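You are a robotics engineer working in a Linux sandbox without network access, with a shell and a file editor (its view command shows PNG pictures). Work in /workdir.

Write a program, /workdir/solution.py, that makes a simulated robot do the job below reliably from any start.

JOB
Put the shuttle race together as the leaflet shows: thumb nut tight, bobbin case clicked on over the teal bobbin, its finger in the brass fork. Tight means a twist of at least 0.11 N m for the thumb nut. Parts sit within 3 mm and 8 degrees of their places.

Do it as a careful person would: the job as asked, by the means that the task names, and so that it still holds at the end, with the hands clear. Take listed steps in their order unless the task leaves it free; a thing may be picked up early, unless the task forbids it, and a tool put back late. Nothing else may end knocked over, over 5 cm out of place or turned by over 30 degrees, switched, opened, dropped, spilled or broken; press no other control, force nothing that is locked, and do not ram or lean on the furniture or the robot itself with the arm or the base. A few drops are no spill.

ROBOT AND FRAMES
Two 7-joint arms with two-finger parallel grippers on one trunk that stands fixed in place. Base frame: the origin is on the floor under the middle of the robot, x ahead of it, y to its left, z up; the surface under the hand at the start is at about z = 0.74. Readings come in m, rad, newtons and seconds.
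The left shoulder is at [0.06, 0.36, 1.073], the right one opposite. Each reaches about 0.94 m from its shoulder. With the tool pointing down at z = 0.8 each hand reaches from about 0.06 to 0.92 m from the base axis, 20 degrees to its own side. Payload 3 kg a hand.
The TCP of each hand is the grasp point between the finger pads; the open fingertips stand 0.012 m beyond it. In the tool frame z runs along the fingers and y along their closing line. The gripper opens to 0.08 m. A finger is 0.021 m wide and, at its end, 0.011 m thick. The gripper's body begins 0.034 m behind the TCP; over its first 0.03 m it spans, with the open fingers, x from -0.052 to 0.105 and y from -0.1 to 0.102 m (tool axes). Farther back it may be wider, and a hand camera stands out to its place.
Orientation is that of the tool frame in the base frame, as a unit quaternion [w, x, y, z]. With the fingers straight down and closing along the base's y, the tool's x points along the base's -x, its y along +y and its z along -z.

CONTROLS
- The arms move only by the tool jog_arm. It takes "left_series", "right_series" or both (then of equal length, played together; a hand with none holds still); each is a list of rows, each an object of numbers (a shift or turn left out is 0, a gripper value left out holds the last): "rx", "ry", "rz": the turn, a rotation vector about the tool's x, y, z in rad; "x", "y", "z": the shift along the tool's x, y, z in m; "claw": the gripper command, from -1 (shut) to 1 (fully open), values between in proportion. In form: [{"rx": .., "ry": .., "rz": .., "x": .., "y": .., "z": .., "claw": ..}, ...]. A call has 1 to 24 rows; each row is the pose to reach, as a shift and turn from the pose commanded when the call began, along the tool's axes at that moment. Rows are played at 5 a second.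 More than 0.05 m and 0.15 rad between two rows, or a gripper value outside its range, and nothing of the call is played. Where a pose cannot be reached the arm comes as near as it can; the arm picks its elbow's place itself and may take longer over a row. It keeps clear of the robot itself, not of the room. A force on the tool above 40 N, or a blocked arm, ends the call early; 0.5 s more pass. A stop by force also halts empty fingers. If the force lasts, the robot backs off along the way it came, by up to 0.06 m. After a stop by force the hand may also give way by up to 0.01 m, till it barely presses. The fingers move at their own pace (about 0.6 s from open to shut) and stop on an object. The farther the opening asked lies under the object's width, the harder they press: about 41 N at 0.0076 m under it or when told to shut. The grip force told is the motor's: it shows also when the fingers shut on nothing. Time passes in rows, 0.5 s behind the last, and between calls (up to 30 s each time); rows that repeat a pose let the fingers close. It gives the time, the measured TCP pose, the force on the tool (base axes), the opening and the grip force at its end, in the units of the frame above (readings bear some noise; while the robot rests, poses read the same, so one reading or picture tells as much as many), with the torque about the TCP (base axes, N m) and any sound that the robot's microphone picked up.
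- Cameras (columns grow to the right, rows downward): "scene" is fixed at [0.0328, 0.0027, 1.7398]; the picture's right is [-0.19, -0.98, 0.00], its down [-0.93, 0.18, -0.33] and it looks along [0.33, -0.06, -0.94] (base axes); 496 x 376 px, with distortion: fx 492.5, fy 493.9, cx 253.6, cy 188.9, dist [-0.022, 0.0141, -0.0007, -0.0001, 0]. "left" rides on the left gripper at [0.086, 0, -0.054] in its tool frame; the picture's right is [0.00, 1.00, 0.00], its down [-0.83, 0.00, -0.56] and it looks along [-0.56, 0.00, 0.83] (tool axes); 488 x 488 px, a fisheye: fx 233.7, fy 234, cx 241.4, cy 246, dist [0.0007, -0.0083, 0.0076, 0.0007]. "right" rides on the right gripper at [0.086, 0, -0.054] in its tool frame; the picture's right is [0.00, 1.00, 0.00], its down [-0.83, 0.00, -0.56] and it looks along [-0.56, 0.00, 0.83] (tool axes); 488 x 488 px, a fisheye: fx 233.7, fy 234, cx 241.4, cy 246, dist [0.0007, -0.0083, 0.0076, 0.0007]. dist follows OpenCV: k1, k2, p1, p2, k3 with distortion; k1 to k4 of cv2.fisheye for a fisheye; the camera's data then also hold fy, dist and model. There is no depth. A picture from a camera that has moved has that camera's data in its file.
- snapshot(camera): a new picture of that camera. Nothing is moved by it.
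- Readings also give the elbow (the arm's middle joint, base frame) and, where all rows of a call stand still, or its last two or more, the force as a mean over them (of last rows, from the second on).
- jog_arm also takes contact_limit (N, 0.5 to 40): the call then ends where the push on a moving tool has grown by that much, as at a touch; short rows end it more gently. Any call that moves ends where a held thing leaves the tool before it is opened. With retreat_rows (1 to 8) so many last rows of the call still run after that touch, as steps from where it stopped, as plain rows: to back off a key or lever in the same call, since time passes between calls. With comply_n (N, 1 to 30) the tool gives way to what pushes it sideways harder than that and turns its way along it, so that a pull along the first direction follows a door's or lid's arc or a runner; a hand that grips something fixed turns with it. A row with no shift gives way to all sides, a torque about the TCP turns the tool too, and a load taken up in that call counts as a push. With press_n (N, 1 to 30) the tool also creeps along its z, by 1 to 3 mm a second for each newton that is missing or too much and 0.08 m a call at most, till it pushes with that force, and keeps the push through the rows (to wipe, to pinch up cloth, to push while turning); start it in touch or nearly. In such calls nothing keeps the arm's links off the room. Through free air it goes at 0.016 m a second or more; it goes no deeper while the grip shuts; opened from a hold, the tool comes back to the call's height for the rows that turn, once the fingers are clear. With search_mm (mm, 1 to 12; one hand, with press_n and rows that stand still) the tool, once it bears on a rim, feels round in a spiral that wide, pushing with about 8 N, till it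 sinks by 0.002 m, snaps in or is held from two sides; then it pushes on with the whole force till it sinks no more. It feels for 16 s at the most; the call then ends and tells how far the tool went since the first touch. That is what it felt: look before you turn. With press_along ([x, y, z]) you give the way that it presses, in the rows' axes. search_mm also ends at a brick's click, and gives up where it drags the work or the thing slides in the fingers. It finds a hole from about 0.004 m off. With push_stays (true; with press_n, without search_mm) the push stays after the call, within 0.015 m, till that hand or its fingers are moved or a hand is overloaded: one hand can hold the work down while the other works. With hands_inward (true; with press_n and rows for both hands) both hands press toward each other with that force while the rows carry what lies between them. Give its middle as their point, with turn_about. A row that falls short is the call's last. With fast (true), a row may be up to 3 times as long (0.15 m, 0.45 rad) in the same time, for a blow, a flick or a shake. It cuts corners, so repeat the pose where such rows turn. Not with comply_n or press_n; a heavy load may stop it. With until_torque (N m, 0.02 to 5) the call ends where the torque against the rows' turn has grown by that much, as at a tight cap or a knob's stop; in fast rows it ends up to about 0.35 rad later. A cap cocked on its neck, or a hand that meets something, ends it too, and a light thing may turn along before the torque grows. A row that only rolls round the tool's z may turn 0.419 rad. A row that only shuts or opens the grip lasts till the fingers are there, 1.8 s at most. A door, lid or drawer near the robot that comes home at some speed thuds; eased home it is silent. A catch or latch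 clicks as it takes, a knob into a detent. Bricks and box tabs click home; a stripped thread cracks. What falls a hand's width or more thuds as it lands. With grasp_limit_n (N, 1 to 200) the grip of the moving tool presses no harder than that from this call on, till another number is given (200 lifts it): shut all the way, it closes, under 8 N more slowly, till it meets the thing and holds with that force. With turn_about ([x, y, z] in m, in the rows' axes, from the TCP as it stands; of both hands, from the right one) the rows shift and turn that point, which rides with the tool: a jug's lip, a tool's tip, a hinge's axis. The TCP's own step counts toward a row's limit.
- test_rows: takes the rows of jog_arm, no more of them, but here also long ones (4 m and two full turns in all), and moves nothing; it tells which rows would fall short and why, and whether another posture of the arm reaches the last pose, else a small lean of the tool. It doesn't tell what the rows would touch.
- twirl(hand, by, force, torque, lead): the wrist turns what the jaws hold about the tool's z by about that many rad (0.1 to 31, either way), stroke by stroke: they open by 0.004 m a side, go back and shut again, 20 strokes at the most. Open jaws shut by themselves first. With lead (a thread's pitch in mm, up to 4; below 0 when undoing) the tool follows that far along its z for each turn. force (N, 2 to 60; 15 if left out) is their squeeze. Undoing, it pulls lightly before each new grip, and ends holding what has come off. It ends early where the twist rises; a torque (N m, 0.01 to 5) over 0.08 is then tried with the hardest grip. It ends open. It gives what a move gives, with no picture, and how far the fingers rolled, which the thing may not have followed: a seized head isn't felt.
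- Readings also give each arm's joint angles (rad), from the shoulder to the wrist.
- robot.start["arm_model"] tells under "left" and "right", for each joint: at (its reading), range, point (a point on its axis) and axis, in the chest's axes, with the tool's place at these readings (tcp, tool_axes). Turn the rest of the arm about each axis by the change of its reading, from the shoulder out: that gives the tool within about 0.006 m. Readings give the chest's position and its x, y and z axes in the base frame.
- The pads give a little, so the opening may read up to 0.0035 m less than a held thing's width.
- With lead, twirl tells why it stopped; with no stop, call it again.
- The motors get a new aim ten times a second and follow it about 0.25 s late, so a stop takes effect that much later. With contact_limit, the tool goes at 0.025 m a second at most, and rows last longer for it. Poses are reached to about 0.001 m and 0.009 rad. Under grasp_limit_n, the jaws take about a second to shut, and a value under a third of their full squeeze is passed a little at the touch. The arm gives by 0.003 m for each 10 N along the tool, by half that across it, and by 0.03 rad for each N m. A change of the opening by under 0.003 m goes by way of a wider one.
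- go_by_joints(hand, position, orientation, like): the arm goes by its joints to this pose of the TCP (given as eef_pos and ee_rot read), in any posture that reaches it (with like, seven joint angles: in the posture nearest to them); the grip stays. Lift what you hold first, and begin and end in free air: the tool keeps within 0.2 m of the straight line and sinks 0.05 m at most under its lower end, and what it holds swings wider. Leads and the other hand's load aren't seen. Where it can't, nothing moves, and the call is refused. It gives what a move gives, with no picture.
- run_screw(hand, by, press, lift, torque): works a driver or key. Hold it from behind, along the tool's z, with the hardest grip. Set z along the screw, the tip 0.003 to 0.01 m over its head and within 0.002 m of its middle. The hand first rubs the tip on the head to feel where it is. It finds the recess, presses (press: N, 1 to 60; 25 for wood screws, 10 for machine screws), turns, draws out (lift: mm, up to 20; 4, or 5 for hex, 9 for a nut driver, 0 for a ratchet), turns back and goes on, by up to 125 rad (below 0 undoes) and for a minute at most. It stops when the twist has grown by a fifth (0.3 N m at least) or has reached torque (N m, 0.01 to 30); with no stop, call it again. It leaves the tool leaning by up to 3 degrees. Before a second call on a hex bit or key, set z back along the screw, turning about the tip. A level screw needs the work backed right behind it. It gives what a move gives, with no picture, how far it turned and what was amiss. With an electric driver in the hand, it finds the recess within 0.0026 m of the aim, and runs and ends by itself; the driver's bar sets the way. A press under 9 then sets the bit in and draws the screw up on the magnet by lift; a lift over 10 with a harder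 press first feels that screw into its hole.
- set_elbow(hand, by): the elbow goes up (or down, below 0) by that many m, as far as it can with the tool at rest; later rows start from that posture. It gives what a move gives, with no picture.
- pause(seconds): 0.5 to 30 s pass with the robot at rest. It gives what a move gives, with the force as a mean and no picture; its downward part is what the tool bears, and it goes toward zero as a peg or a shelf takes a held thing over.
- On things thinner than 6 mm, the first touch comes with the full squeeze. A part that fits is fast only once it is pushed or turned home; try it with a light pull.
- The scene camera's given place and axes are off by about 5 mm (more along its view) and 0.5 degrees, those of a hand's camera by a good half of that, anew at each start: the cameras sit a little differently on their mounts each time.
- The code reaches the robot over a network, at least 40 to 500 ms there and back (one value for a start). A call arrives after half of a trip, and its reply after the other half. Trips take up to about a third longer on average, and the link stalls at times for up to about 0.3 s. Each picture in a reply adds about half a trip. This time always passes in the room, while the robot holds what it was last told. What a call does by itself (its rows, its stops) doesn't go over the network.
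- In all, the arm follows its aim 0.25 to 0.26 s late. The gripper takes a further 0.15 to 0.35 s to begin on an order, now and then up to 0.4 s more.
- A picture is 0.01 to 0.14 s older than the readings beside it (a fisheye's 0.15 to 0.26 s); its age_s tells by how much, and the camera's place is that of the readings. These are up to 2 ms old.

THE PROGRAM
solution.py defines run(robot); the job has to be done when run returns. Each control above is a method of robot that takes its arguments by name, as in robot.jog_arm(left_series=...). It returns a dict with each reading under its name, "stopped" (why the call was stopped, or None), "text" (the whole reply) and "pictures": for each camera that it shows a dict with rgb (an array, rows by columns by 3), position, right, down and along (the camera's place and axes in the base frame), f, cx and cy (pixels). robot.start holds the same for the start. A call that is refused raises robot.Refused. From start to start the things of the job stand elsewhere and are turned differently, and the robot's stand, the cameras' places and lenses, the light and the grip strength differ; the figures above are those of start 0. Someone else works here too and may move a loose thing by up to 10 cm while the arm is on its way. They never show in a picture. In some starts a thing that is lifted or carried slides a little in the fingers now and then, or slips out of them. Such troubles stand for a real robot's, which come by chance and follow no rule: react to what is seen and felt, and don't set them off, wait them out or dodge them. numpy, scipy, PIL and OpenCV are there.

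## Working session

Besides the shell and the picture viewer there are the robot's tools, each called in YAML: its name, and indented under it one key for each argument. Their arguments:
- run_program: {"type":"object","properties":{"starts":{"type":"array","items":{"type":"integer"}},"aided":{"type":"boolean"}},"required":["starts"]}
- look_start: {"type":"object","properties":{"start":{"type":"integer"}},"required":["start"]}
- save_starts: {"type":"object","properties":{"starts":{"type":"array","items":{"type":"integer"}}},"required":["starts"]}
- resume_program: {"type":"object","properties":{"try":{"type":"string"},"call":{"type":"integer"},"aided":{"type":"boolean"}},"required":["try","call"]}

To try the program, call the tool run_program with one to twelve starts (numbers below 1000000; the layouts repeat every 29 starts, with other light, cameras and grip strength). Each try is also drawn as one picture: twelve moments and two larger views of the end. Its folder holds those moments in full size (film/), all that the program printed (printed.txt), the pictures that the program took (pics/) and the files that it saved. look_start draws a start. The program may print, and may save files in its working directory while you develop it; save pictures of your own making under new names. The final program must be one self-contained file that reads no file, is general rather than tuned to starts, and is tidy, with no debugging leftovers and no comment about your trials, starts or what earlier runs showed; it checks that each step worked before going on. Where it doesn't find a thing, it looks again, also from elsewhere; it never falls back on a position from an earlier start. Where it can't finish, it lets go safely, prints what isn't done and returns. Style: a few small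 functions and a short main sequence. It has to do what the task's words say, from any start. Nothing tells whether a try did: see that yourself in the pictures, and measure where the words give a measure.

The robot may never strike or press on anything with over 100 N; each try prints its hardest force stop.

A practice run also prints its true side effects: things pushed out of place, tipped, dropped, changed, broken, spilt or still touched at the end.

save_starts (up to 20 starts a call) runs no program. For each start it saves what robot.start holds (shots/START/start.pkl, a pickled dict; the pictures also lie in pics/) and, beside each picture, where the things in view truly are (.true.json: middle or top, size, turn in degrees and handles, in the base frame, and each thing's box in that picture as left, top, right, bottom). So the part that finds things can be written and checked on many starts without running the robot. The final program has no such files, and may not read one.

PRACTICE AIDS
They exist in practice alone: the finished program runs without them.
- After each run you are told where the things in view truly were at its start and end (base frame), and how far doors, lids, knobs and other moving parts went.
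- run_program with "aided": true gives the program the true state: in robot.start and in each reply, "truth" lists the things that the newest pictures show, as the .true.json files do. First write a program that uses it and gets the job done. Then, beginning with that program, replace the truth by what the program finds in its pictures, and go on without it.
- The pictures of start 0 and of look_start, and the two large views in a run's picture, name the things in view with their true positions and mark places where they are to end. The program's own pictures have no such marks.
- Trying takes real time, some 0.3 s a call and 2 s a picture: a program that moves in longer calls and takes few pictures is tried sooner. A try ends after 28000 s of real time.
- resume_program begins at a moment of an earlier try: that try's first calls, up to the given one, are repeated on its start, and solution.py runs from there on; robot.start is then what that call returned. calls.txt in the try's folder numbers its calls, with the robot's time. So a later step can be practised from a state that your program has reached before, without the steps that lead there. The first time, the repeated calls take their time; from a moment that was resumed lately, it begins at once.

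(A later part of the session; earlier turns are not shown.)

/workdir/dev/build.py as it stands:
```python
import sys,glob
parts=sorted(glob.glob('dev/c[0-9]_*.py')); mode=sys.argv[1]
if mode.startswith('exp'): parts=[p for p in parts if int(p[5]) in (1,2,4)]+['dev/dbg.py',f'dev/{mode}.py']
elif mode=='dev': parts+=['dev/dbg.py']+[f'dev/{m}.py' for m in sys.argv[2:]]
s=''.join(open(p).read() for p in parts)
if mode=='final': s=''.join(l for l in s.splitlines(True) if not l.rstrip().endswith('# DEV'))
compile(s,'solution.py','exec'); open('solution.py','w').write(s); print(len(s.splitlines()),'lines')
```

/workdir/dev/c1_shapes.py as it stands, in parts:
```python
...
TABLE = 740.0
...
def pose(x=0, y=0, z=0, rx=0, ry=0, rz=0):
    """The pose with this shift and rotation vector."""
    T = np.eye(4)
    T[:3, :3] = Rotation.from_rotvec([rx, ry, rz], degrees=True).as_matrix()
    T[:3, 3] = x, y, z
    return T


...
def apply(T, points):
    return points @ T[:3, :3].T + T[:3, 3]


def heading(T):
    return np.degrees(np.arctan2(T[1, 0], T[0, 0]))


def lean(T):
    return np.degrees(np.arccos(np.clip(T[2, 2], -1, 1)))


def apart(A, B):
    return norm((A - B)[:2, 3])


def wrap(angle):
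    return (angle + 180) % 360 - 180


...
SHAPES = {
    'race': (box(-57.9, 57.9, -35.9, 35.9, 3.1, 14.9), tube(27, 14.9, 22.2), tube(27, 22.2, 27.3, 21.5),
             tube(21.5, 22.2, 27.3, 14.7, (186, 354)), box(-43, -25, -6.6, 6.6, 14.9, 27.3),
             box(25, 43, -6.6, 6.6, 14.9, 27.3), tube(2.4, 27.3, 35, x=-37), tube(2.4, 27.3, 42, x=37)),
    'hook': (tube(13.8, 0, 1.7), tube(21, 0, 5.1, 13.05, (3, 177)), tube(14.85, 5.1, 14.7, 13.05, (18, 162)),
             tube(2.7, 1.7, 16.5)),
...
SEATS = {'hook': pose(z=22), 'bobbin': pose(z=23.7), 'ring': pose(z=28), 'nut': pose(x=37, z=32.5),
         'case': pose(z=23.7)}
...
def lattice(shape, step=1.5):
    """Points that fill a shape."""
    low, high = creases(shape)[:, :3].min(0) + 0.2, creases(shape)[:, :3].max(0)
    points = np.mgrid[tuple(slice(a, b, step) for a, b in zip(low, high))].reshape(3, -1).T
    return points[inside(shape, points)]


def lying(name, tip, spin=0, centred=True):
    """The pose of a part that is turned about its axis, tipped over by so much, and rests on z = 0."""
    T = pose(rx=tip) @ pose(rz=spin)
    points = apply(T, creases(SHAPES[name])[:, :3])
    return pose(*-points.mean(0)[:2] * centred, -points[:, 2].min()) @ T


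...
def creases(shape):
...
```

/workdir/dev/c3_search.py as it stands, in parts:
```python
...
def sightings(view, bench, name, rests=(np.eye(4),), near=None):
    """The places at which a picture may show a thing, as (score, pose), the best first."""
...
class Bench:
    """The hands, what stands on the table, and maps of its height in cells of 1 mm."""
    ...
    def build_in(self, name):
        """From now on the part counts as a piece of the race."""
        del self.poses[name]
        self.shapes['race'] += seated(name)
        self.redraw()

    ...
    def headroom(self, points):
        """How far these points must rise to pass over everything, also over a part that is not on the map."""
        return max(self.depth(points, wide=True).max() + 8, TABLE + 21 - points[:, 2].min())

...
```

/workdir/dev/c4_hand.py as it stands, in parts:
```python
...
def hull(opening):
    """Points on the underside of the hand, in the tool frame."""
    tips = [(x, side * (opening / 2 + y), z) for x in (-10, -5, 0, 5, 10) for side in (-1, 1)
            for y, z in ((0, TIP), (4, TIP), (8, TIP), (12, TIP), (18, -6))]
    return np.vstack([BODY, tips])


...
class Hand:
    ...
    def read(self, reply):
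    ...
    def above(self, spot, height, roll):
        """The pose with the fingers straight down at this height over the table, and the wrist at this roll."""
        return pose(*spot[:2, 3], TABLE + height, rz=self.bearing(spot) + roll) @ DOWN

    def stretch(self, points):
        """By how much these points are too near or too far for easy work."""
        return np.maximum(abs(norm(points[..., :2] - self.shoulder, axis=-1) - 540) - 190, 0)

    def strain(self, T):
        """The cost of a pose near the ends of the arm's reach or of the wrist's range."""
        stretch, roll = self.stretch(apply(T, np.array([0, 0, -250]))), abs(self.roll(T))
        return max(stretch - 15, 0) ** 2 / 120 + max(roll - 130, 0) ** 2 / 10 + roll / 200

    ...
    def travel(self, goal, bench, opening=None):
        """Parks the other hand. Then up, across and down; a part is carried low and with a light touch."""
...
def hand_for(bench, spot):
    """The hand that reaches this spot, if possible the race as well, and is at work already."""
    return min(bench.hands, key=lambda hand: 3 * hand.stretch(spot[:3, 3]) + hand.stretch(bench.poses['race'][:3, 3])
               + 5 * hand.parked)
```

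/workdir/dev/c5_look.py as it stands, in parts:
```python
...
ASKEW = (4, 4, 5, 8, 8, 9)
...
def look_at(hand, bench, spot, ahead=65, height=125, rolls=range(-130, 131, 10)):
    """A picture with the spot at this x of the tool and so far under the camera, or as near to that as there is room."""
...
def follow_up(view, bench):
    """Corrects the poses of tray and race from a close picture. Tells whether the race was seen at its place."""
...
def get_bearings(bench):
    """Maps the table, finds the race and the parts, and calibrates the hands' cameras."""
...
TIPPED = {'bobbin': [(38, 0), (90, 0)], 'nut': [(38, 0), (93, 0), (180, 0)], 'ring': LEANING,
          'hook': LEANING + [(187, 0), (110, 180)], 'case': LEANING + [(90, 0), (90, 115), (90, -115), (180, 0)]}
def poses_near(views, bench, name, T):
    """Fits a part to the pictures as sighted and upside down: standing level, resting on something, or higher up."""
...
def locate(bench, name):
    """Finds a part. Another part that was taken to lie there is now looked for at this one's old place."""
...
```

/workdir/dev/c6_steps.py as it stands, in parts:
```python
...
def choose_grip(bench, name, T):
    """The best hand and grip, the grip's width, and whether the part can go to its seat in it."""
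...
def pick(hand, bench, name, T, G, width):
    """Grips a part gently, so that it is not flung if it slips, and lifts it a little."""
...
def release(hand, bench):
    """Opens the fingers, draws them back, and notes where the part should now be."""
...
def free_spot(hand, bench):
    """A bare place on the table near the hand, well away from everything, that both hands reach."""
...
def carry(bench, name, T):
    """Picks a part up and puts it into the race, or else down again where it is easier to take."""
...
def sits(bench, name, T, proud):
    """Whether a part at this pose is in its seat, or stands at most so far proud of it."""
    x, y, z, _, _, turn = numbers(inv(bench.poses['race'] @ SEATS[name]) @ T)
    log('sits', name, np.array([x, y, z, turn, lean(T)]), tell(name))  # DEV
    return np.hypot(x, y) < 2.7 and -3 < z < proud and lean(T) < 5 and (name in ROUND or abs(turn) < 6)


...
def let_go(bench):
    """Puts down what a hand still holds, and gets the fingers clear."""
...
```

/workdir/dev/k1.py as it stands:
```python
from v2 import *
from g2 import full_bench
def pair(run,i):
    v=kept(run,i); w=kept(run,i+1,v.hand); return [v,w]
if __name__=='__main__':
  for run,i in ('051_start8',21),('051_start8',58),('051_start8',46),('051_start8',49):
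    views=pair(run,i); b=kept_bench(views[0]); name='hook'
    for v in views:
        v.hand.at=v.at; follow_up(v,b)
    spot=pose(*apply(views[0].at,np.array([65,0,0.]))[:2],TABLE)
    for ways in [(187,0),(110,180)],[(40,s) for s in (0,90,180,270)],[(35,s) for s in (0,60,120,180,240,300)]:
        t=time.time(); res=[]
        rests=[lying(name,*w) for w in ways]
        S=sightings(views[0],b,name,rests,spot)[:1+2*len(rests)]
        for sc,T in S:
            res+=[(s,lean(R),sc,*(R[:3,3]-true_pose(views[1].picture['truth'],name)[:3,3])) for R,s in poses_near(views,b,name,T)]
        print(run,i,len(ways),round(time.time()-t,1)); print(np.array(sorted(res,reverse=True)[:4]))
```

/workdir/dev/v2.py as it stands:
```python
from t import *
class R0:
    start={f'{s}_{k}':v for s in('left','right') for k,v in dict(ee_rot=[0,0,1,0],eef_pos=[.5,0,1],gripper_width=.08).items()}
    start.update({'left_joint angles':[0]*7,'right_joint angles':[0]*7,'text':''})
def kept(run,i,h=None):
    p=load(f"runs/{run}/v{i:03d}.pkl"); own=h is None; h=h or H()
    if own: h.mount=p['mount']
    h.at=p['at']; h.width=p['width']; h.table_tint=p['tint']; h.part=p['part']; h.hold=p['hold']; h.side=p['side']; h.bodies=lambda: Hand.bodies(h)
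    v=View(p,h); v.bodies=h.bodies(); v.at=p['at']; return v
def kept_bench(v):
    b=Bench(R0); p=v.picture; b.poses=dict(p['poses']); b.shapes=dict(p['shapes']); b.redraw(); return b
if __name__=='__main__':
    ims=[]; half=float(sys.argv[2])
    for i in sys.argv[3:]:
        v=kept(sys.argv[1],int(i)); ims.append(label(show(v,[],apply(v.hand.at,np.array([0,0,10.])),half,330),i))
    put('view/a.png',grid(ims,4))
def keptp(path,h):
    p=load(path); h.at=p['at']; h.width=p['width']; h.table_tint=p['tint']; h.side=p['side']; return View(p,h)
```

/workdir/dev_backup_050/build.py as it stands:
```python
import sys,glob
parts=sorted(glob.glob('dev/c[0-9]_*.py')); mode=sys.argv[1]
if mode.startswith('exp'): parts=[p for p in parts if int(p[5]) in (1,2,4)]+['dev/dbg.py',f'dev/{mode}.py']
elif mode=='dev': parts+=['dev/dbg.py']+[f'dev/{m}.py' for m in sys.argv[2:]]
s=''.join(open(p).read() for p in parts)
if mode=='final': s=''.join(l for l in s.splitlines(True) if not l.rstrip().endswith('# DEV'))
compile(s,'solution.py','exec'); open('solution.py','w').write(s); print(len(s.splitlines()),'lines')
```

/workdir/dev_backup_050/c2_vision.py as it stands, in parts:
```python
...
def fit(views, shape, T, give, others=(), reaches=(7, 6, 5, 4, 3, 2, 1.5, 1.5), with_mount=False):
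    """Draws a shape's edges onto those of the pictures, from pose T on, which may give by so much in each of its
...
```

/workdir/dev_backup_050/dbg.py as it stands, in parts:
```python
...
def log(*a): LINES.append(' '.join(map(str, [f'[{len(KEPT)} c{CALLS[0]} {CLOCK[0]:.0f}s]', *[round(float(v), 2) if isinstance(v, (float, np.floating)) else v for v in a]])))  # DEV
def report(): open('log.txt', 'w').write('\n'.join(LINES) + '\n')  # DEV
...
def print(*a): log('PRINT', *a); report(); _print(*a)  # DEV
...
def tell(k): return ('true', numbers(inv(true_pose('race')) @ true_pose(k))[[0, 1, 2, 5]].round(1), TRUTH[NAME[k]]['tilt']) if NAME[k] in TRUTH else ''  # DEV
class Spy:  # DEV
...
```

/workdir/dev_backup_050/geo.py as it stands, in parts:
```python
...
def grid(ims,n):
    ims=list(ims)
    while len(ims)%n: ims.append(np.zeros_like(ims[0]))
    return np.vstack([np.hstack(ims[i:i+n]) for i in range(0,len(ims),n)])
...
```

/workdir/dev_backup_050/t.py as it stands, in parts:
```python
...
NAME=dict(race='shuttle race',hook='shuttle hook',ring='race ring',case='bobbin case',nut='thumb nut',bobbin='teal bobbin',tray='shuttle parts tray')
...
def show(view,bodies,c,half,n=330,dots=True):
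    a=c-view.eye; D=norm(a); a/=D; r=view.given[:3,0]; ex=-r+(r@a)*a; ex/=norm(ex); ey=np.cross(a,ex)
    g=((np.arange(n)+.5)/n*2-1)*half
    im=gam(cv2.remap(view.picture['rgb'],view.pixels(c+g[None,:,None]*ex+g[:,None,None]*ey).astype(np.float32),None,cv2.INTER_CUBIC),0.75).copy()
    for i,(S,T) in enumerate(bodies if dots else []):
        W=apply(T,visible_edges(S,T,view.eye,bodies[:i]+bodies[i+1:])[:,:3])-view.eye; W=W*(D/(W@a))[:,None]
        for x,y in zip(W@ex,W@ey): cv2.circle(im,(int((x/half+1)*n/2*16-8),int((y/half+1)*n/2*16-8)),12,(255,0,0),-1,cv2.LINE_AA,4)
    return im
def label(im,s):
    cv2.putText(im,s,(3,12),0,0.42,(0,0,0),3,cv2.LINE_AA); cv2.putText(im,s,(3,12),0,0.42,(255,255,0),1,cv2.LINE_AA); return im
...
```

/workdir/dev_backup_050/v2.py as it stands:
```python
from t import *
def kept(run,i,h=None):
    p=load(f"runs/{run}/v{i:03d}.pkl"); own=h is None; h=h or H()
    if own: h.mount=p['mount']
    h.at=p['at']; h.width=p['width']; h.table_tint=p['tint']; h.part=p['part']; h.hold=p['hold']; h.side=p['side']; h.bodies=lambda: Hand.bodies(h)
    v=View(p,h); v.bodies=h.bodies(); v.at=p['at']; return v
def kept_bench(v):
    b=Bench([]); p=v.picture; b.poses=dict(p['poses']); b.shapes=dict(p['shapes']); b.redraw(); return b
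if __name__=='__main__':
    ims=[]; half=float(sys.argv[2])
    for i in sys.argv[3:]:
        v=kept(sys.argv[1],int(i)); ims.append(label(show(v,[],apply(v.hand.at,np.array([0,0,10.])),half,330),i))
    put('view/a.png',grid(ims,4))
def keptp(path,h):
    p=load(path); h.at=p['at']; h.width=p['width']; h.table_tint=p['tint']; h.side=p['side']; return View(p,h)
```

```bash
cd /workdir; F='follow|SHORT|elbow|ALT|stroke'; grep -Ev "$F" runs/053_start119/log.txt | sed -n '/gripped nut/,$p' | cut -c1-200 | head -30; echo; grep -Ev "$F" runs/053_start123/log.txt | sed -n '/gripped nut/,$p' | cut -c1-200 | head -24
```

```text
[46 c210 343s] gripped nut short -0.31 width 18.9 19.4 23.6
[46 c212 348s]   jog stopped in row 4 (right hand): the held thing left the tool; the commanded pose is now the measured one [   8.18 -111.17   15.56    1.99   -1.19    6.73] {'contact_limit': 8} at [
[46 c212 348s] PRINT Looking again: stopped in row 4 (right hand): the held thing left the tool; the commanded pose is now the measured one.
[48 c221 358s] inspect right nut [(0.5, 179), (0.49, 179), (0.4, 0), (0.38, 9), (0.33, 7)] [  0.3   0.2  16.2   0.  179.5 180. ]
[48 c221 358s] located nut [  0.3   0.2  16.2   0.  179.5 180. ]
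[48 c221 358s] sits nut [-66.71 -59.24 -16.27  -0.76 179.49] ('true', array([-29.3, -58.5,   0. ,   1. ]), 180)
[48 c221 358s] turn up nut 34.48 [ -0.22   2.97  -1.08  39.6   41.34 -82.14] 19.75 100.0 tilts 52.0 28.0
[49 c224 365s] hover nut 0.61 [-0.21  0.32  0.06 -0.02  0.06 -0.  ]
[50 c230 373s] in hand nut 0.53 [ 0.2  -0.05 -0.21 -0.23 -2.72 -0.35] 18.5 [ -0.4   0.4  16.4   0.  177.3 180. ]
[50 c230 373s] gripped nut short 0.61 width 18.5 19.75 24.1
[52 c242 394s] inspect right nut [(0.33, 9), (0.32, 0), (0.3, 7), (0.26, 179), (0.26, 179)] [ 1.2  0.6  3.9  0.   8.7 90. ]
[52 c242 394s] inspect right nut [(0.33, 9), (0.32, 0), (0.3, 7), (0.26, 179), (0.26, 174)] [ 1.2  0.6  3.9  0.   8.7 90. ]
[55 c257 421s] inspect left nut [(0.24, 0), (0.23, 15), (0.22, 5), (0.21, 0), (0.21, 9)] [168.6 160.2   3.    0.    0.   90. ]
[55 c257 421s] inspect left nut [(0.33, 87), (0.33, 87), (0.28, 97), (0.25, 13), (0.25, 96)] [190.9 142.6  15.2  -0.   87.4  90. ]
[57 c267 440s] inspect left nut [(0.27, 0), (0.26, 86), (0.24, 2), (0.23, 8), (0.23, 0)] [169.2 156.9   3.    0.    0.   90. ]
[57 c267 440s] inspect left nut [(0.32, 87), (0.31, 93), (0.27, 0), (0.26, 86), (0.26, 86)] [174.7 139.4  11.   -0.   87.4  90. ]
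[59 c276 458s] inspect left nut [(0.25, 9), (0.24, 12), (0.24, 5), (0.23, 0), (0.2, 0)] [177.5 137.7  -2.    0.    8.9  90. ]
[59 c276 458s] inspect left nut [(0.27, 100), (0.25, 13), (0.25, 9), (0.24, 98), (0.24, 12)] [189.9 142.2  19.7  -0.   99.8  90. ]
[61 c283 474s] inspect left nut [(0.27, 0), (0.26, 86), (0.24, 91), (0.23, 11), (0.23, 1)] [169.  156.9   3.    0.    0.   90. ]
[61 c283 474s] inspect left nut [(0.31, 88), (0.28, 85), (0.27, 0), (0.26, 86), (0.25, 87)] [174.8 139.4  10.7  -0.   87.5  90. ]
[63 c293 494s] inspect left nut [(0.23, 9), (0.21, 0), (0.21, 0), (0.2, 9), (0.19, 0)] [168.5 160.4  -2.1   0.    8.6  90. ]
[63 c293 494s] inspect left nut [(0.26, 82), (0.25, 8), (0.23, 9), (0.22, 92), (0.21, 0)] [174.6 140.6   9.3  -0.   82.4  90. ]
[65 c302 513s] inspect left nut [(0.25, 86), (0.25, 0), (0.25, 8), (0.23, 0), (0.23, 3)] [174.  139.7  11.1  -0.   85.7  90. ]
[65 c302 513s] inspect left nut [(0.29, 90), (0.27, 91), (0.26, 92), (0.25, 86), (0.25, 0)] [174.5 138.8  12.1  -0.   90.3  90. ]
[67 c309 522s] inspect left nut [(0.02, 0), (-0.01, 1), (-0.01, 1), (-0.03, 180), (-0.03, 179)] [ 39.7 -85.9   3.    0.    0.   90. ]
[67 c309 522s] inspect left nut [(0.02, 0), (-0.01, 1), (-0.01, 1), (-0.03, 180), (-0.03, 179)] [ 39.7 -85.9   3.    0.    0.   90. ]
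[69 c317 536s] inspect left nut [(0.22, 10), (0.18, 5), (0.17, 0), (0.16, 167), (0.12, 169)] [167.6 156.    6.2   0.    9.9  90. ]
[69 c317 536s] inspect left nut [(0.23, 25), (0.22, 10), (0.21, 33), (0.2, 103), (0.19, 103)] [173.8 164.    5.4   0.   25.2  90. ]
[71 c324 551s] inspect left nut [(0.3, 3), (0.28, 0), (0.28, 10), (0.21, 174), (0.21, 6)] [154.5 304.4  -0.8   0.    2.8  90. ]
[71 c324 551s] inspect left nut [(0.3, 3), (0.28, 0), (0.28, 10), (0.26, 24), (0.21, 174)] [154.5 304.4  -0.8   0.    2.8  90. ]

[51 c231 490s] gripped nut short -0.6 width 19.2 19.4 20.9
[51 c233 496s]   jog stopped in row 4 (left hand): the held thing left the tool; the commanded pose is now the measured one [-229.63 -206.49   30.67   -0.07   -0.2    33.09] {'contact_limit': 8} at [3
[51 c233 496s] PRINT Looking again: stopped in row 4 (left hand): the held thing left the tool; the commanded pose is now the measured one.
[53 c242 509s] inspect left nut [(0.31, 3), (0.29, 0), (0.26, 169), (0.24, 5), (0.23, 177)] [ 0.2  3.3  2.1 -0.   3.4 90. ]
[53 c242 509s] inspect left nut [(0.31, 3), (0.29, 0), (0.26, 169), (0.25, 90), (0.25, 4)] [ 0.2  3.3  2.1 -0.   3.4 90. ]
[55 c248 518s] inspect left nut [(0.37, 3), (0.32, 2), (0.31, 5), (0.31, 0), (0.31, 6)] [ 0.3  3.2  2.1 -0.   3.4 90. ]
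[55 c248 518s] inspect left nut [(0.37, 3), (0.32, 2), (0.31, 5), (0.31, 0), (0.31, 6)] [ 0.3  3.2  2.1 -0.   3.4 90. ]
[58 c260 537s] inspect left nut [(0.29, 5), (0.28, 4), (0.28, 172), (0.28, 0), (0.26, 0)] [-1.7  4.1  1.6 -0.   5.5 90. ]
[58 c260 537s] inspect left nut [(0.32, 176), (0.31, 16), (0.29, 5), (0.28, 4), (0.28, 172)] [ -0.9   3.5  24.   -0.  176.1  90. ]
[60 c267 548s] inspect left nut [(0.28, 0), (0.28, 178), (0.27, 5), (0.21, 176), (0.2, 4)] [-0.5  0.1  2.  -0.   0.  90. ]
[60 c267 548s] inspect left nut [(0.28, 0), (0.28, 178), (0.27, 5), (0.26, 177), (0.25, 39)] [-0.5  0.1  2.  -0.   0.  90. ]
[62 c275 560s] inspect left nut [(0.33, 0), (0.32, 4), (0.32, 0), (0.32, 6), (0.3, 0)] [-0.3  5.1  2.  -0.   0.  90. ]
[62 c275 560s] inspect left nut [(0.33, 0), (0.32, 4), (0.32, 0), (0.32, 6), (0.3, 0)] [-0.3  5.1  2.  -0.   0.  90. ]
[64 c283 579s] inspect left nut [(0.27, 14), (0.26, 11), (0.24, 0), (0.23, 9), (0.23, 9)] [348.4 499.9   2.7  -0.   13.6  90. ]
[64 c283 579s] inspect left nut [(0.28, 84), (0.28, 15), (0.27, 86), (0.27, 14), (0.27, 94)] [355.  483.4   9.5   0.   84.1  90. ]
[66 c291 598s] inspect left nut [(0.26, 9), (0.26, 0), (0.25, 0), (0.25, 7), (0.24, 7)] [345.2 517.7   7.5  -0.    9.2  90. ]
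[66 c291 598s] inspect left nut [(0.31, 10), (0.27, 99), (0.27, 99), (0.26, 9), (0.26, 0)] [348.  498.5   4.8   0.   10.1  90. ]
[68 c297 615s] inspect left nut [(0.22, 175), (0.2, 5), (0.18, 0), (0.17, 4), (0.14, 0)] [348.3 503.1  22.6   0.  174.9  90. ]
[68 c297 615s] inspect left nut [(0.27, 29), (0.24, 90), (0.24, 98), (0.23, 3), (0.23, 81)] [345.3 502.8   8.5   0.   29.   90. ]
[70 c303 631s] inspect left nut [(0.27, 0), (0.25, 0), (0.25, 8), (0.25, 3), (0.23, 29)] [349.4 500.4   2.   -0.    0.   90. ]
[70 c303 631s] inspect left nut [(0.32, 12), (0.28, 96), (0.27, 0), (0.27, 94), (0.26, 102)] [348.4 498.    5.4   0.   11.8  90. ]
[72 c311 645s] inspect left nut [(0.12, 0), (0.11, 0), (0.07, 3), (0.05, 28), (0.05, 16)] [104.1 335.7  34.5   0.    0.   90. ]
[72 c311 645s] inspect left nut [(0.12, 0), (0.11, 0), (0.07, 3), (0.05, 28), (0.05, 16)] [104.1 335.7  34.5   0.    0.   90. ]
[80 c340 697s] tray 0.65 [ 0.1  0.2 -0.   0.1  0.   0. ]
```

```bash
cd /workdir; F='follow|SHORT|elbow|ALT|stroke'; grep stock runs/053_start120/log.txt runs/053_start121/log.txt runs/053_start124/log.txt | sed 's/array//g'; grep -Ev "$F" runs/053_start120/log.txt | sed -n '/last turn/,$p' | cut -c1-170 | awk 'NR<6 || NR%2==1' | head -30
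```

```text
runs/053_start120/log.txt:[16 c63 112s] stock ('hook', ([-0.6, -0.7])) ('bobbin', ([0.9, 1. ])) ('ring', ([-0.4,  0.6])) ('nut', ([ 1.4, -0.8])) ('case', ([-0.7,  0.7]))
runs/053_start121/log.txt:[16 c59 113s] stock ('hook', ([ 0.3, -0.5])) ('bobbin', ([ 40.9, 462.3])) ('ring', ([ 2.6, -6.8])) ('nut', ([2. , 0.6])) ('case', ([ 108.5, -186.1]))
runs/053_start124/log.txt:[16 c64 104s] stock ('hook', ([ 0.3, -2.1])) ('bobbin', ([ 1.4, -0.7])) ('ring', ([-0.9,  1.2])) ('nut', ([0.9, 0.1])) ('case', ([0.4, 0.4]))
[79 c474 801s] last turn  18.8 [0.02, 0.05, -0.03] ('true', array([  37.2,    0.5,   33. , -166. ]), 0) [ 0.9  0.4 -0.   0.9  0.   0. ]
[81 c482 810s] inspect left nut [(0.53, 2), (0.51, 3), (0.5, 0), (0.48, 0), (0.25, 168)] [ 0.8  0.5 -0.5  0.   0.   0. ]
[81 c482 810s] located nut [ 0.8  0.5 -0.5  0.   0.   0. ]
[81 c482 810s] sits nut [-0.02  0.42  0.   -0.29  0.  ] ('true', array([  37.2,    0.5,   33. , -166. ]), 0)
[81 c482 810s] sits nut [-0.02  0.42  0.   -0.29  0.  ] ('true', array([  37.2,    0.5,   33. , -166. ]), 0)
[83 c488 819s] inspect left case [(0.34, 1), (0.34, 0), (0.34, 1), (0.29, 2), (0.28, 0)] [-0.   0.2  1.2 -0.2  0.9  0. ]
[86 c500 841s] inspect left case [(0.17, 80), (0.17, 108), (0.17, 79), (0.16, 28), (0.16, 0)] [ 98.8  -8.5   8.  -73.   79.6   0. ]
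[88 c507 859s] inspect left case [(0.22, 81), (0.17, 93), (0.17, 10), (0.17, 28), (0.16, 15)] [ 74.9 113.7  17.8 -43.1  81.    0. ]
[90 c514 878s] inspect left case [(0.17, 99), (0.16, 101), (0.16, 79), (0.16, 80), (0.15, 11)] [ 67.4  95.3  16.9 -93.8  99.4   0. ]
[92 c520 889s] inspect left case [(0.03, 0), (0.0, 2), (-0.0, 3), (-0.02, 179), (-0.02, 178)] [-165.6   49.3   -0.    55.6    0.     0. ]
[94 c527 898s] inspect left case [(0.03, 0), (-0.0, 4), (-0.0, 3), (-0.02, 179), (-0.02, 176)] [-192.1 -283.7    0.  -174.6    0.     0. ]
[96 c534 909s] inspect left case [(0.11, 0), (0.11, 0), (0.11, 10), (0.11, 10), (0.11, 0)] [-123.5  236.2   23.7 -174.7    0.     0. ]
[106 c570 978s] inspect left case [(0.33, 0), (0.32, 1), (0.32, 0), (0.32, 1), (0.24, 1)] [ 0.2 -0.5  0.  -0.1  0.   0. ]
[108 c577 989s] inspect left case [(0.15, 0), (0.1, 175), (0.1, 0), (0.1, 18), (0.09, 2)] [-124.1  238.    23.7 -173.6    0.     0. ]
[110 c585 1001s] inspect left case [(0.14, 0), (0.1, 0), (0.08, 6), (0.08, 10), (0.07, 0)] [-158.   236.9   14.3  -21.4    0.     0. ]
[112 c592 1018s] inspect left case [(0.15, 0), (0.15, 7), (0.13, 0), (0.13, 10), (0.12, 0)] [ 93.6  46.1   0.  -93.9   0.    0. ]
[114 c600 1031s] inspect left case [(0.1, 0), (0.09, 7), (0.09, 0), (0.09, 0), (0.09, 5)] [-123.9  236.4   23.7 -172.9    0.     0. ]
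[116 c606 1041s] inspect left case [(0.13, 0), (0.13, 0), (0.12, 0), (0.09, 5), (0.08, 4)] [-123.1  236.1   23.7 -176.8    0.     0. ]
[124 c636 1087s] tray 0.61 [ 0.1  0.1 -0.   0.   0.   0. ]
[126 c643 1112s] inspect left case [(0.14, 0), (0.12, 0), (0.12, 0), (0.1, 3), (0.1, 30)] [-124.8  237.2   23.7 -171.6    0.     0. ]
[128 c649 1124s] inspect left case [(0.32, 0), (0.31, 1), (0.3, 1), (0.3, 0), (0.2, 1)] [ 0.3 -0.4  0.  -0.2  0.   0. ]
[130 c656 1140s] inspect left case [(0.18, 20), (0.17, 0), (0.17, 12), (0.15, 11), (0.15, 8)] [ 90.8  47.1   6.2 -70.7  19.6   0. ]
[132 c663 1153s] inspect left case [(0.12, 0), (0.1, 0), (0.09, 9), (0.07, 6), (0.06, 4)] [-129.8  239.2   23.3   60.6    0.     0. ]
[134 c669 1163s] inspect left case [(0.13, 0), (0.11, 0), (0.1, 0), (0.09, 12), (0.08, 7)] [-124.   235.6   23.7 -170.4    0.     0. ]
[134 c672 1174s] end ('hook', array([ 0.8, -0.6, 22. ,  2. ]), 0) ('bobbin', array([ 1. ,  0.1, 24. , 21. ]), 0) ('ring', array([ 0.,  0., 28., -0.]), 0) ('nut', array([ 
```

```bash
cd /workdir; cat > dev/k7.py <<'E'
from v2 import *
ims=[]
for a in sys.argv[1:]:
    run,i,name=a.split(':'); i=int(i)
    for j in i-1,i:
        v=kept(run,j); tr=kept(run,i).picture['truth']; c=np.array(tr[NAME[name]]['centre'])*1000
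        ims.append(label(show(v,[],c,35,250),f'{run[4:]} {j}'))
put('view/a.png',grid(ims,6))
E
python3 dev/k7.py 053_start119:52:nut 053_start123:53:nut 053_start123:55:nut 053_start120:83:case 053_start120:106:case 053_start119:48:nut
```

```text
(no output)
```

View /workdir/view/a.png

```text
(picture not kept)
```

```bash
cd /workdir; for r in 121 124; do echo == $r; grep -E "inspect|located|PRINT" runs/053_start$r/log.txt | sed 's/\[(/(/; s/), (.*)\]/)/' | cut -c1-110 | awk '{k=$1} k!=p || /located|PRINT/ {print} {p=k}' | grep -v located | head -42; done
```

```text
== 121
[18 c69 146s] inspect right hook (0.6, 0) [0.2 0.2 0.  2.  0.  0. ]
[23 c96 204s] inspect right hook (0.49, 0) [ 0.6 -0.6 -0.   2.   0.   0. ]
[25 c103 215s] inspect right bobbin (0.27, 6) [ 36.8 465.2   4.6   0.    6.1   0. ]
[28 c113 229s] inspect right bobbin (0.17, 10) [-104.5  477.1   23.7   -0.     0.     0. ]
[30 c119 237s] inspect right bobbin (0.17, 29) [-114.1  466.5   36.9    0.    28.5    0. ]
[32 c127 249s] inspect right bobbin (0.15, 0) [151.9 323.9  -0.    0.    0.    0. ]
[34 c135 264s] inspect right bobbin (0.22, 16) [158.  315.4   9.8   0.   15.6   0. ]
[36 c142 274s] inspect right bobbin (0.13, 0) [  7.1 214.1   5.2   0.    0.    0. ]
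[38 c149 286s] inspect right bobbin (0.02, 0) [ 64.6 127.2   0.    0.    0.    0. ]
[40 c156 297s] inspect right bobbin (0.14, 16) [-232.3  509.3    3.7    0.    15.9    0. ]
[42 c163 306s] inspect right bobbin (0.25, 0) [-104.3  476.6   23.7   -0.     0.     0. ]
[52 c201 380s] inspect right bobbin (0.26, 10) [ 37.  464.6   5.6   0.   10.4   0. ]
[54 c208 390s] inspect right bobbin (0.14, 0) [ 18.  219.    5.2   0.    0.    0. ]
[56 c215 401s] inspect right bobbin (0.21, 0) [-112.8  467.2   23.3    0.     0.     0. ]
[58 c222 416s] inspect right bobbin (0.1, 0) [176.7  48.8   0.    0.    0.    0. ]
[60 c231 431s] inspect right bobbin (0.14, 0) [-234.4  512.4    0.     0.     0.     0. ]
[62 c238 440s] inspect right bobbin (0.15, 0) [-105.5  476.2   23.7   -0.     0.     0. ]
[72 c279 518s] inspect right bobbin (0.25, 7) [ 37.7 464.7   5.7   0.    6.6   0. ]
[74 c287 529s] inspect right bobbin (0.13, 0) [ 17.8 218.4   5.2   0.    0.    0. ]
[76 c296 545s] inspect right bobbin (0.21, 0) [-232.6  715.2    0.     0.     0.     0. ]
[78 c304 559s] inspect right bobbin (0.51, 0) [0.1 0.3 0.  0.  0.  0. ]
[83 c332 621s] inspect right bobbin (0.51, 0) [-0.1 -0.2 -0.3 -0.   0.   0. ]
[85 c340 633s] inspect right ring (0.64, 5) [-0.3 -0.7  3.1  0.   4.8  4. ]
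[92 c380 706s] inspect right ring (0.59, 0) [-0.3  0.3 -0.   0.1  0.   0. ]
[94 c386 718s] inspect right nut (0.02, 0) [-61.   15.8   0.    0.    0.    0. ]
[97 c400 746s] inspect left nut (0.25, 15) [245.5 340.1   1.2   0.   15.3   0. ]
[99 c408 764s] inspect left nut (0.27, 0) [247.6 340.7  -0.    0.    0.    0. ]
[101 c416 782s] inspect left nut (0.25, 6) [246.3 346.8  -6.1   0.    5.8   0. ]
[103 c423 798s] inspect left nut (0.28, 6) [247.  339.4   1.3   0.    5.6   0. ]
[105 c429 809s] inspect left nut (0.1, 0) [-26.1 173.8  32.5  -0.    0.    0. ]
[115 c466 875s] inspect right nut (0.58, 0) [ 0.3 -0.4 -1.2  0.   0.5  0. ]
[120 c491 922s] inspect right nut (0.55, 4) [ 0.5 -1.1 -0.3 -0.   3.5  0. ]
[123 c560 1063s] inspect right nut (0.52, 3) [-0.8 -0.1 -0.5 -0.   0.   0. ]
[125 c569 1080s] inspect right case (0.19, 7) [ 106.7 -174.2   -6.7  -55.3    7.5    0. ]
[128 c580 1097s] inspect right case (0.45, 0) [-0.  -0.5  0.  -0.3  0.   0. ]
[133 c606 1150s] inspect right case (0.33, 0) [ 0.1  1.2 -1.3 -0.   0.   0. ]
[136 c618 1172s] inspect right case (0.47, 0) [ 0.5 -0.  -0.3 -1.2  0.   0. ]
[136 c618 1172s] PRINT The shuttle race is together.
== 124
[18 c71 124s] inspect left hook (0.52, 0) [ 0.  -0.4  0.   0.7  0.   0. ]
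[24 c102 169s] inspect left hook (0.5, 0) [-0.7  0.3 -0.   2.1  0.   0. ]
[26 c109 178s] inspect left bobbin (0.56, 0) [-0.1 -0.5  0.   0.   0.   0. ]
[31 c135 215s] inspect left bobbin (0.48, 0) [ 0.4 -0.1 -0.3 -0.   0.   0. ]
[33 c143 224s] inspect left ring (0.67, 0) [ 0.   0.  -0.  -0.6  0.   0. ]
[38 c167 270s] inspect left ring (0.56, 0) [-0.   0.  -0.  -0.3  0.   0. ]
[40 c175 287s] inspect right nut (0.53, 0) [ 0.2 -0.  -0.  -0.   0.   0. ]
[51 c244 388s] inspect right nut (0.49, 2) [-0.   0.3  0.7 -0.   2.1  0. ]
[54 c316 524s] inspect right nut (0.47, 3) [-0.5  0.6 -0.5  0.   0.   0. ]
[56 c325 545s] inspect left case (0.43, 0) [0.1 0.2 0.  0.1 0.  0. ]
[61 c351 597s] inspect left case (0.22, 0) [-5.6  2.7  0.7 14.4  0.  27. ]
[64 c362 613s] inspect left case (0.18, 0) [-12.1  36.1  -8.7 154.8   0.   27. ]
[66 c368 622s] inspect left case (0.29, 19) [-1.6  2.   6.2  3.  19.  27. ]
[68 c374 632s] inspect left case (0.32, 24) [-3.5  2.   9.2  1.4 24.1 27. ]
[70 c382 648s] inspect left case (0.17, 6) [155.3 -10.4 -18.5 178.4   6.3  27. ]
[72 c390 664s] inspect left case (0.04, 0) [-188.5 -352.8  -23.   -55.5    0.    27. ]
[74 c397 672s] inspect left case (0.03, 0) [ 56.  -98.2 -23.  163.3   0.   27. ]
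[76 c407 698s] inspect right case (0.06, 0) [ 260.4 -414.   -23.  -105.4    0.    27. ]
[78 c417 718s] inspect right case (0.22, 0) [166.4 -14.5 -23.  168.5   0.   27. ]
[80 c424 730s] inspect right case (0.25, 19) [-5.8  2.3  0.7 11.4  0.  27. ]
[90 c463 798s] inspect right case (0.22, 0) [-5.   2.3  0.7 11.6  0.  27. ]
[92 c470 809s] inspect right case (0.14, 0) [ -9.7  41.1  -8.7 138.5   0.   27. ]
[94 c476 819s] inspect right case (0.21, 0) [-14.6  39.8  -8.7 142.8   0.   27. ]
[96 c484 837s] inspect right case (0.21, 0) [ 183.6 -348.9  -23.   -61.4    0.    27. ]
[98 c491 849s] inspect right case (0.24, 19) [-4.5  2.   0.7  8.3  0.  27. ]
[100 c497 858s] inspect right case (0.26, 20) [-5.   2.1  0.7 10.6  0.  27. ]
[110 c536 928s] inspect right case (0.26, 17) [-4.9  1.8  0.7 10.4  0.  27. ]
[112 c543 938s] inspect right case (0.16, 0) [ -10.4    4.2    0.3 -169.2    0.    27. ]
[114 c550 948s] inspect right case (0.26, 19) [-4.2  1.8  0.7  9.4  0.  27. ]
[116 c558 960s] inspect right case (0.2, 0) [-14.8  40.   -8.7 143.3   0.   27. ]
[118 c565 970s] inspect right case (0.36, 25) [-3.1  2.5  8.4 -0.2 25.2 27. ]
[120 c571 980s] inspect right case (0.46, 25) [-3.5  2.4  8.5  0.7 25.2 27. ]
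[126 c604 1029s] inspect right case (0.46, 4) [-0.5  0.1 -0.3  7.3  0.   5. ]
[129 c620 1055s] inspect right case (0.6, 3) [-0.5  0.2  1.7 -0.4  3.4  4. ]
[130 c624 1064s] PRINT Looking again: a finger met something beside the case.
[132 c632 1072s] inspect right case (0.51, 3) [-0.3  0.   1.6 -1.1  3.4  4. ]
[137 c660 1112s] inspect right case (0.42, 0) [-0.5  0.5 -1.3  0.1  0.   0. ]
[140 c674 1134s] inspect right case (0.47, 0) [ 0.3  0.7 -0.3 -0.4  0.   0. ]
[140 c674 1134s] PRINT The shuttle race is together.
```

```bash
cd /workdir; cat > dev/k8.py <<'E'
from k1 import *
ims=[]
for run,i,name in ('053_start119',51,'nut'),('053_start123',52,'nut'),('053_start123',54,'nut'),('053_start124',60,'case'):
    views=pair(run,i); b=kept_bench(views[0]); tr=views[1].picture['truth'][NAME[name]]; c=np.array(tr['centre'])*1000
    for v in views: v.hand.at=v.at; follow_up(v,b)
    spot=pose(*c[:2],TABLE); print(run,i,tr['tilt'],tr['yaw'],c)
    for w in TIPPED[name]:
        for sc,T in sightings(views[0],b,name,[lying(name,*w)],spot)[:1]:
            print(w,round(sc,2),(T[:3,3]-c).round(1),[(round(s,2),round(lean(R))) for R,s in poses_near(views,b,name,T)])
    res=[]
    for w in ([(90,0)] if name=='nut' else [(27,s) for s in range(0,360,45)]):
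      for turn in range(0,360,20):
        S=pose(*c[:2],0,rz=turn)@lying(name,*w); S[2,3]+=c[2]-apply(S,lattice(SHAPES[name]).mean(0))[2]
        if name=='case' and abs(wrap(heading(S)-tr['yaw']))>25: continue
        res.append(fit(views,SHAPES[name],S,ASKEW,[(b.shapes['race'],b.poses['race'])]))
    T,s=max(res,key=lambda r:r[1]); print('  oracle',s,lean(T),T[:3,3]-c)
    for v in views: ims.append(label(show(v,[(SHAPES[name],T)],c,24,330),f'{s:.2f}'))
put('view/a.png',grid(ims,4))
E
python3 dev/k8.py
```

```text
053_start119 51 90 -125.0 [543.  83. 750.]
(38, 0) 0.44 [-5.2 -0.9 -4.8] [(np.float64(0.31), 6), (np.float64(0.17), 35)]
(93, 0) 0.53 [-9.6 -4.7  0.5] [(np.float64(0.17), 90), (np.float64(0.19), 91)]
(180, 0) 0.46 [-1.1  1.9  5.6] [(np.float64(0.23), 176), (np.float64(0.25), 177)]
  oracle 0.3418664480082281 88.82501221976526 [ 5.74 -3.1  -2.51]
053_start123 52 90 76.0 [363. -61. 750.]
(38, 0) 0.46 [-6.3 -3.6 -4.8] [(np.float64(0.21), 4), (np.float64(0.15), 39)]
(93, 0) 0.47 [-5.5 -6.1  0.5] [(np.float64(0.24), 96), (np.float64(0.21), 97)]
(180, 0) 0.31 [1.  2.  5.6] [(np.float64(0.24), 171), (np.float64(0.23), 172)]
  oracle 0.3977156051243728 86.09575460799324 [ 7.23 -1.74  0.75]
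053_start123 54 90 76.0 [363. -61. 750.]
(38, 0) 0.38 [ 3.3  5.4 -4.8] [(np.float64(0.32), 14), (np.float64(0.21), 37)]
(93, 0) 0.54 [2.7 9.  0.5] [(np.float64(0.26), 91), (np.float64(0.22), 90)]
(180, 0) 0.27 [ 0.4 -0.5  5.6] [(np.float64(0.28), 179), (np.float64(0.26), 176)]
  oracle 0.36980032144100194 88.7814246669434 [-0.51 -5.9  -2.08]
053_start124 60 27 95.0 [478.  77. 781.]
(38, 0) 0.37 [  0.9   3.3 -10.1] [(np.float64(0.13), 14), (np.float64(0.16), 42)]
(38, 90) 0.4 [  0.7   2.8 -10.1] [(np.float64(0.14), 15), (np.float64(0.18), 43)]
(38, 180) 0.39 [  1.    3.3 -10.1] [(np.float64(0.11), 15), (np.float64(0.17), 42)]
(38, 270) 0.41 [  0.9   3.3 -10.1] [(np.float64(0.14), 15), (np.float64(0.17), 40)]
(90, 0) 0.43 [ 1.4  3.  -5.4] [(np.float64(0.05), 107), (np.float64(0.14), 89)]
(90, 115) 0.3 [ 7.6  9.  -5.4] [(np.float64(0.07), 98), (np.float64(0.14), 89)]
(90, -115) 0.34 [13.6 -5.4 -5.4] [(np.float64(0.06), 61), (np.float64(0.16), 84)]
(180, 0) 0.37 [ 9.  -1.8  0.8] [(np.float64(0.07), 166), (np.float64(0.14), 172)]
  oracle 0.21745111933679406 40.907187171291675 [ 8.5  -3.16 -8.2 ]
```

View /workdir/view/a.png

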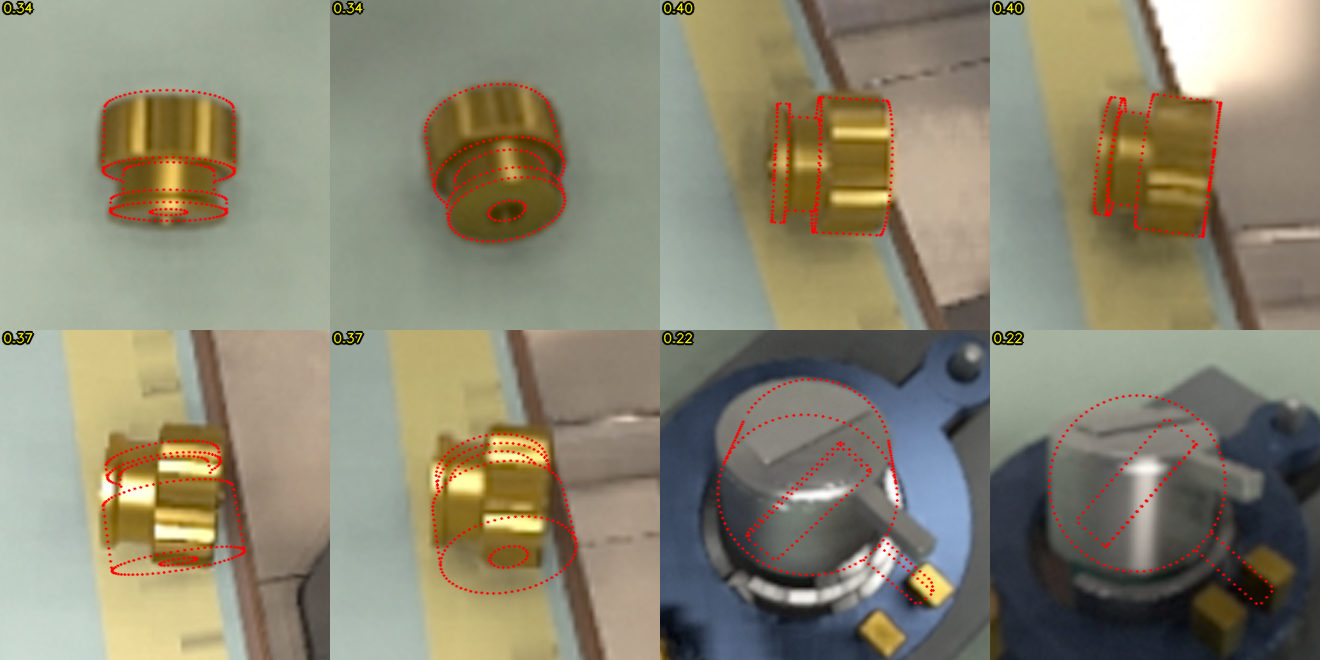

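```bash
cd /workdir; cat > dev/exp50.py <<'E'
RNG = np.random.default_rng(0)
def true_spot(bench, name, off):
    c = np.array(TRUTH[NAME[name]]['centre']) * 1000
    p = c + np.r_[RNG.uniform(-off, off, 2), 0]
    return pose(p[0], p[1], float(bench.read(bench.ground, p)))
def likely_spots(bench, name, last):
    if last is not None and apart(last, true_spot(bench, name, 0)) < 25: yield last
    yield true_spot(bench, name, 8)
def drop(bench, name):
    T = locate(bench, name)
    if T is None or lean(T) > 30: return False
    hand, G, width, fits = choose_grip(bench, name, T)
    pick(hand, bench, name, T, G, width)
    kind = RNG.choice(['table', 'edge', 'top', 'tray'], p=[.3, .3, .25, .15])
    a = RNG.uniform(0, 360)
    spot = dict(table=free_spot(hand, bench), edge=bench.poses['race'] @ pose(RNG.uniform(-60, 60), RNG.choice([-1, 1]) * RNG.uniform(30, 46)),
                top=bench.poses['race'] @ pose(rz=a) @ pose(RNG.uniform(3, 25)), tray=bench.poses['tray'] @ pose(*RNG.choice([(44, 70), (90, 0), (0, 110), (0, 0)])))[kind]
    if hand.stretch(spot[:3, 3]) > 10: spot, kind = free_spot(hand, bench), 'table'
    tilt = RNG.choice([-28, 0, 40, 52]) if kind in ('top', 'edge') else RNG.choice([45, 52])
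    if name == 'ring': tilt = tilt / 2
    goals = [hand.above(spot, 30, roll) @ pose(ry=tilt) for roll in range(-100, 101, 20)]
    body = np.vstack([hull(hand.width + 8), apply(hand.hold, creases(SHAPES[name])[::8, :3])])
    goals = [pose(z=bench.headroom(apply(g, body))) @ g for g in goals]
    goal = min(goals, key=lambda g: g[2, 3] + hand.strain(g) + RNG.uniform(0, 5))
    hand.travel(goal, bench)
    release(hand, bench)
    hand.robot.pause(seconds=2)
    v = look_at(hand, bench, spot, 0, 260); follow_up(v, bench)
    log('HIGH', name, kind, tilt, tell(name))
    spot = true_spot(bench, name, 12)
    h = hand_for(bench, spot)
    for ahead in 65, 10: follow_up(look_at(h, bench, spot, ahead), bench)
    log('SAMPLE', name, spot[:3, 3], tell(name))
    bench.poses[name] = true_spot(bench, name, 5)
    return TRUTH[NAME[name]]['tilt'] % 180 < 10
def run(robot):
    global RNG
    RNG = np.random.default_rng(int(abs(robot.start['left_eef_pos'][0] * 1e4)) + int(np.array(robot.start['pictures']['left']['rgb']).sum()))
    robot = Spy(robot); bench = Bench(robot)
    get_bearings(bench)
    for name in SEATS:
        for _ in range(3):
            try:
                if not drop(bench, name): break
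            except Trouble as t:
                log('PRINT', t); let_go(bench)
        ok = False
        for _ in range(5):
            try:
                T = locate(bench, name)
                if T is None: break
                if sits(bench, name, T, dict(nut=7.5, case=4).get(name, 2.3)): bench.build_in(name); ok = True; break
                carry(bench, name, T)
            except Trouble as t:
                log('PRINT', t); let_go(bench)
        log('RESULT', name, ok, tell(name))
    report()
E
python3 dev/build.py dev exp50
```

```text
1269 lines
```

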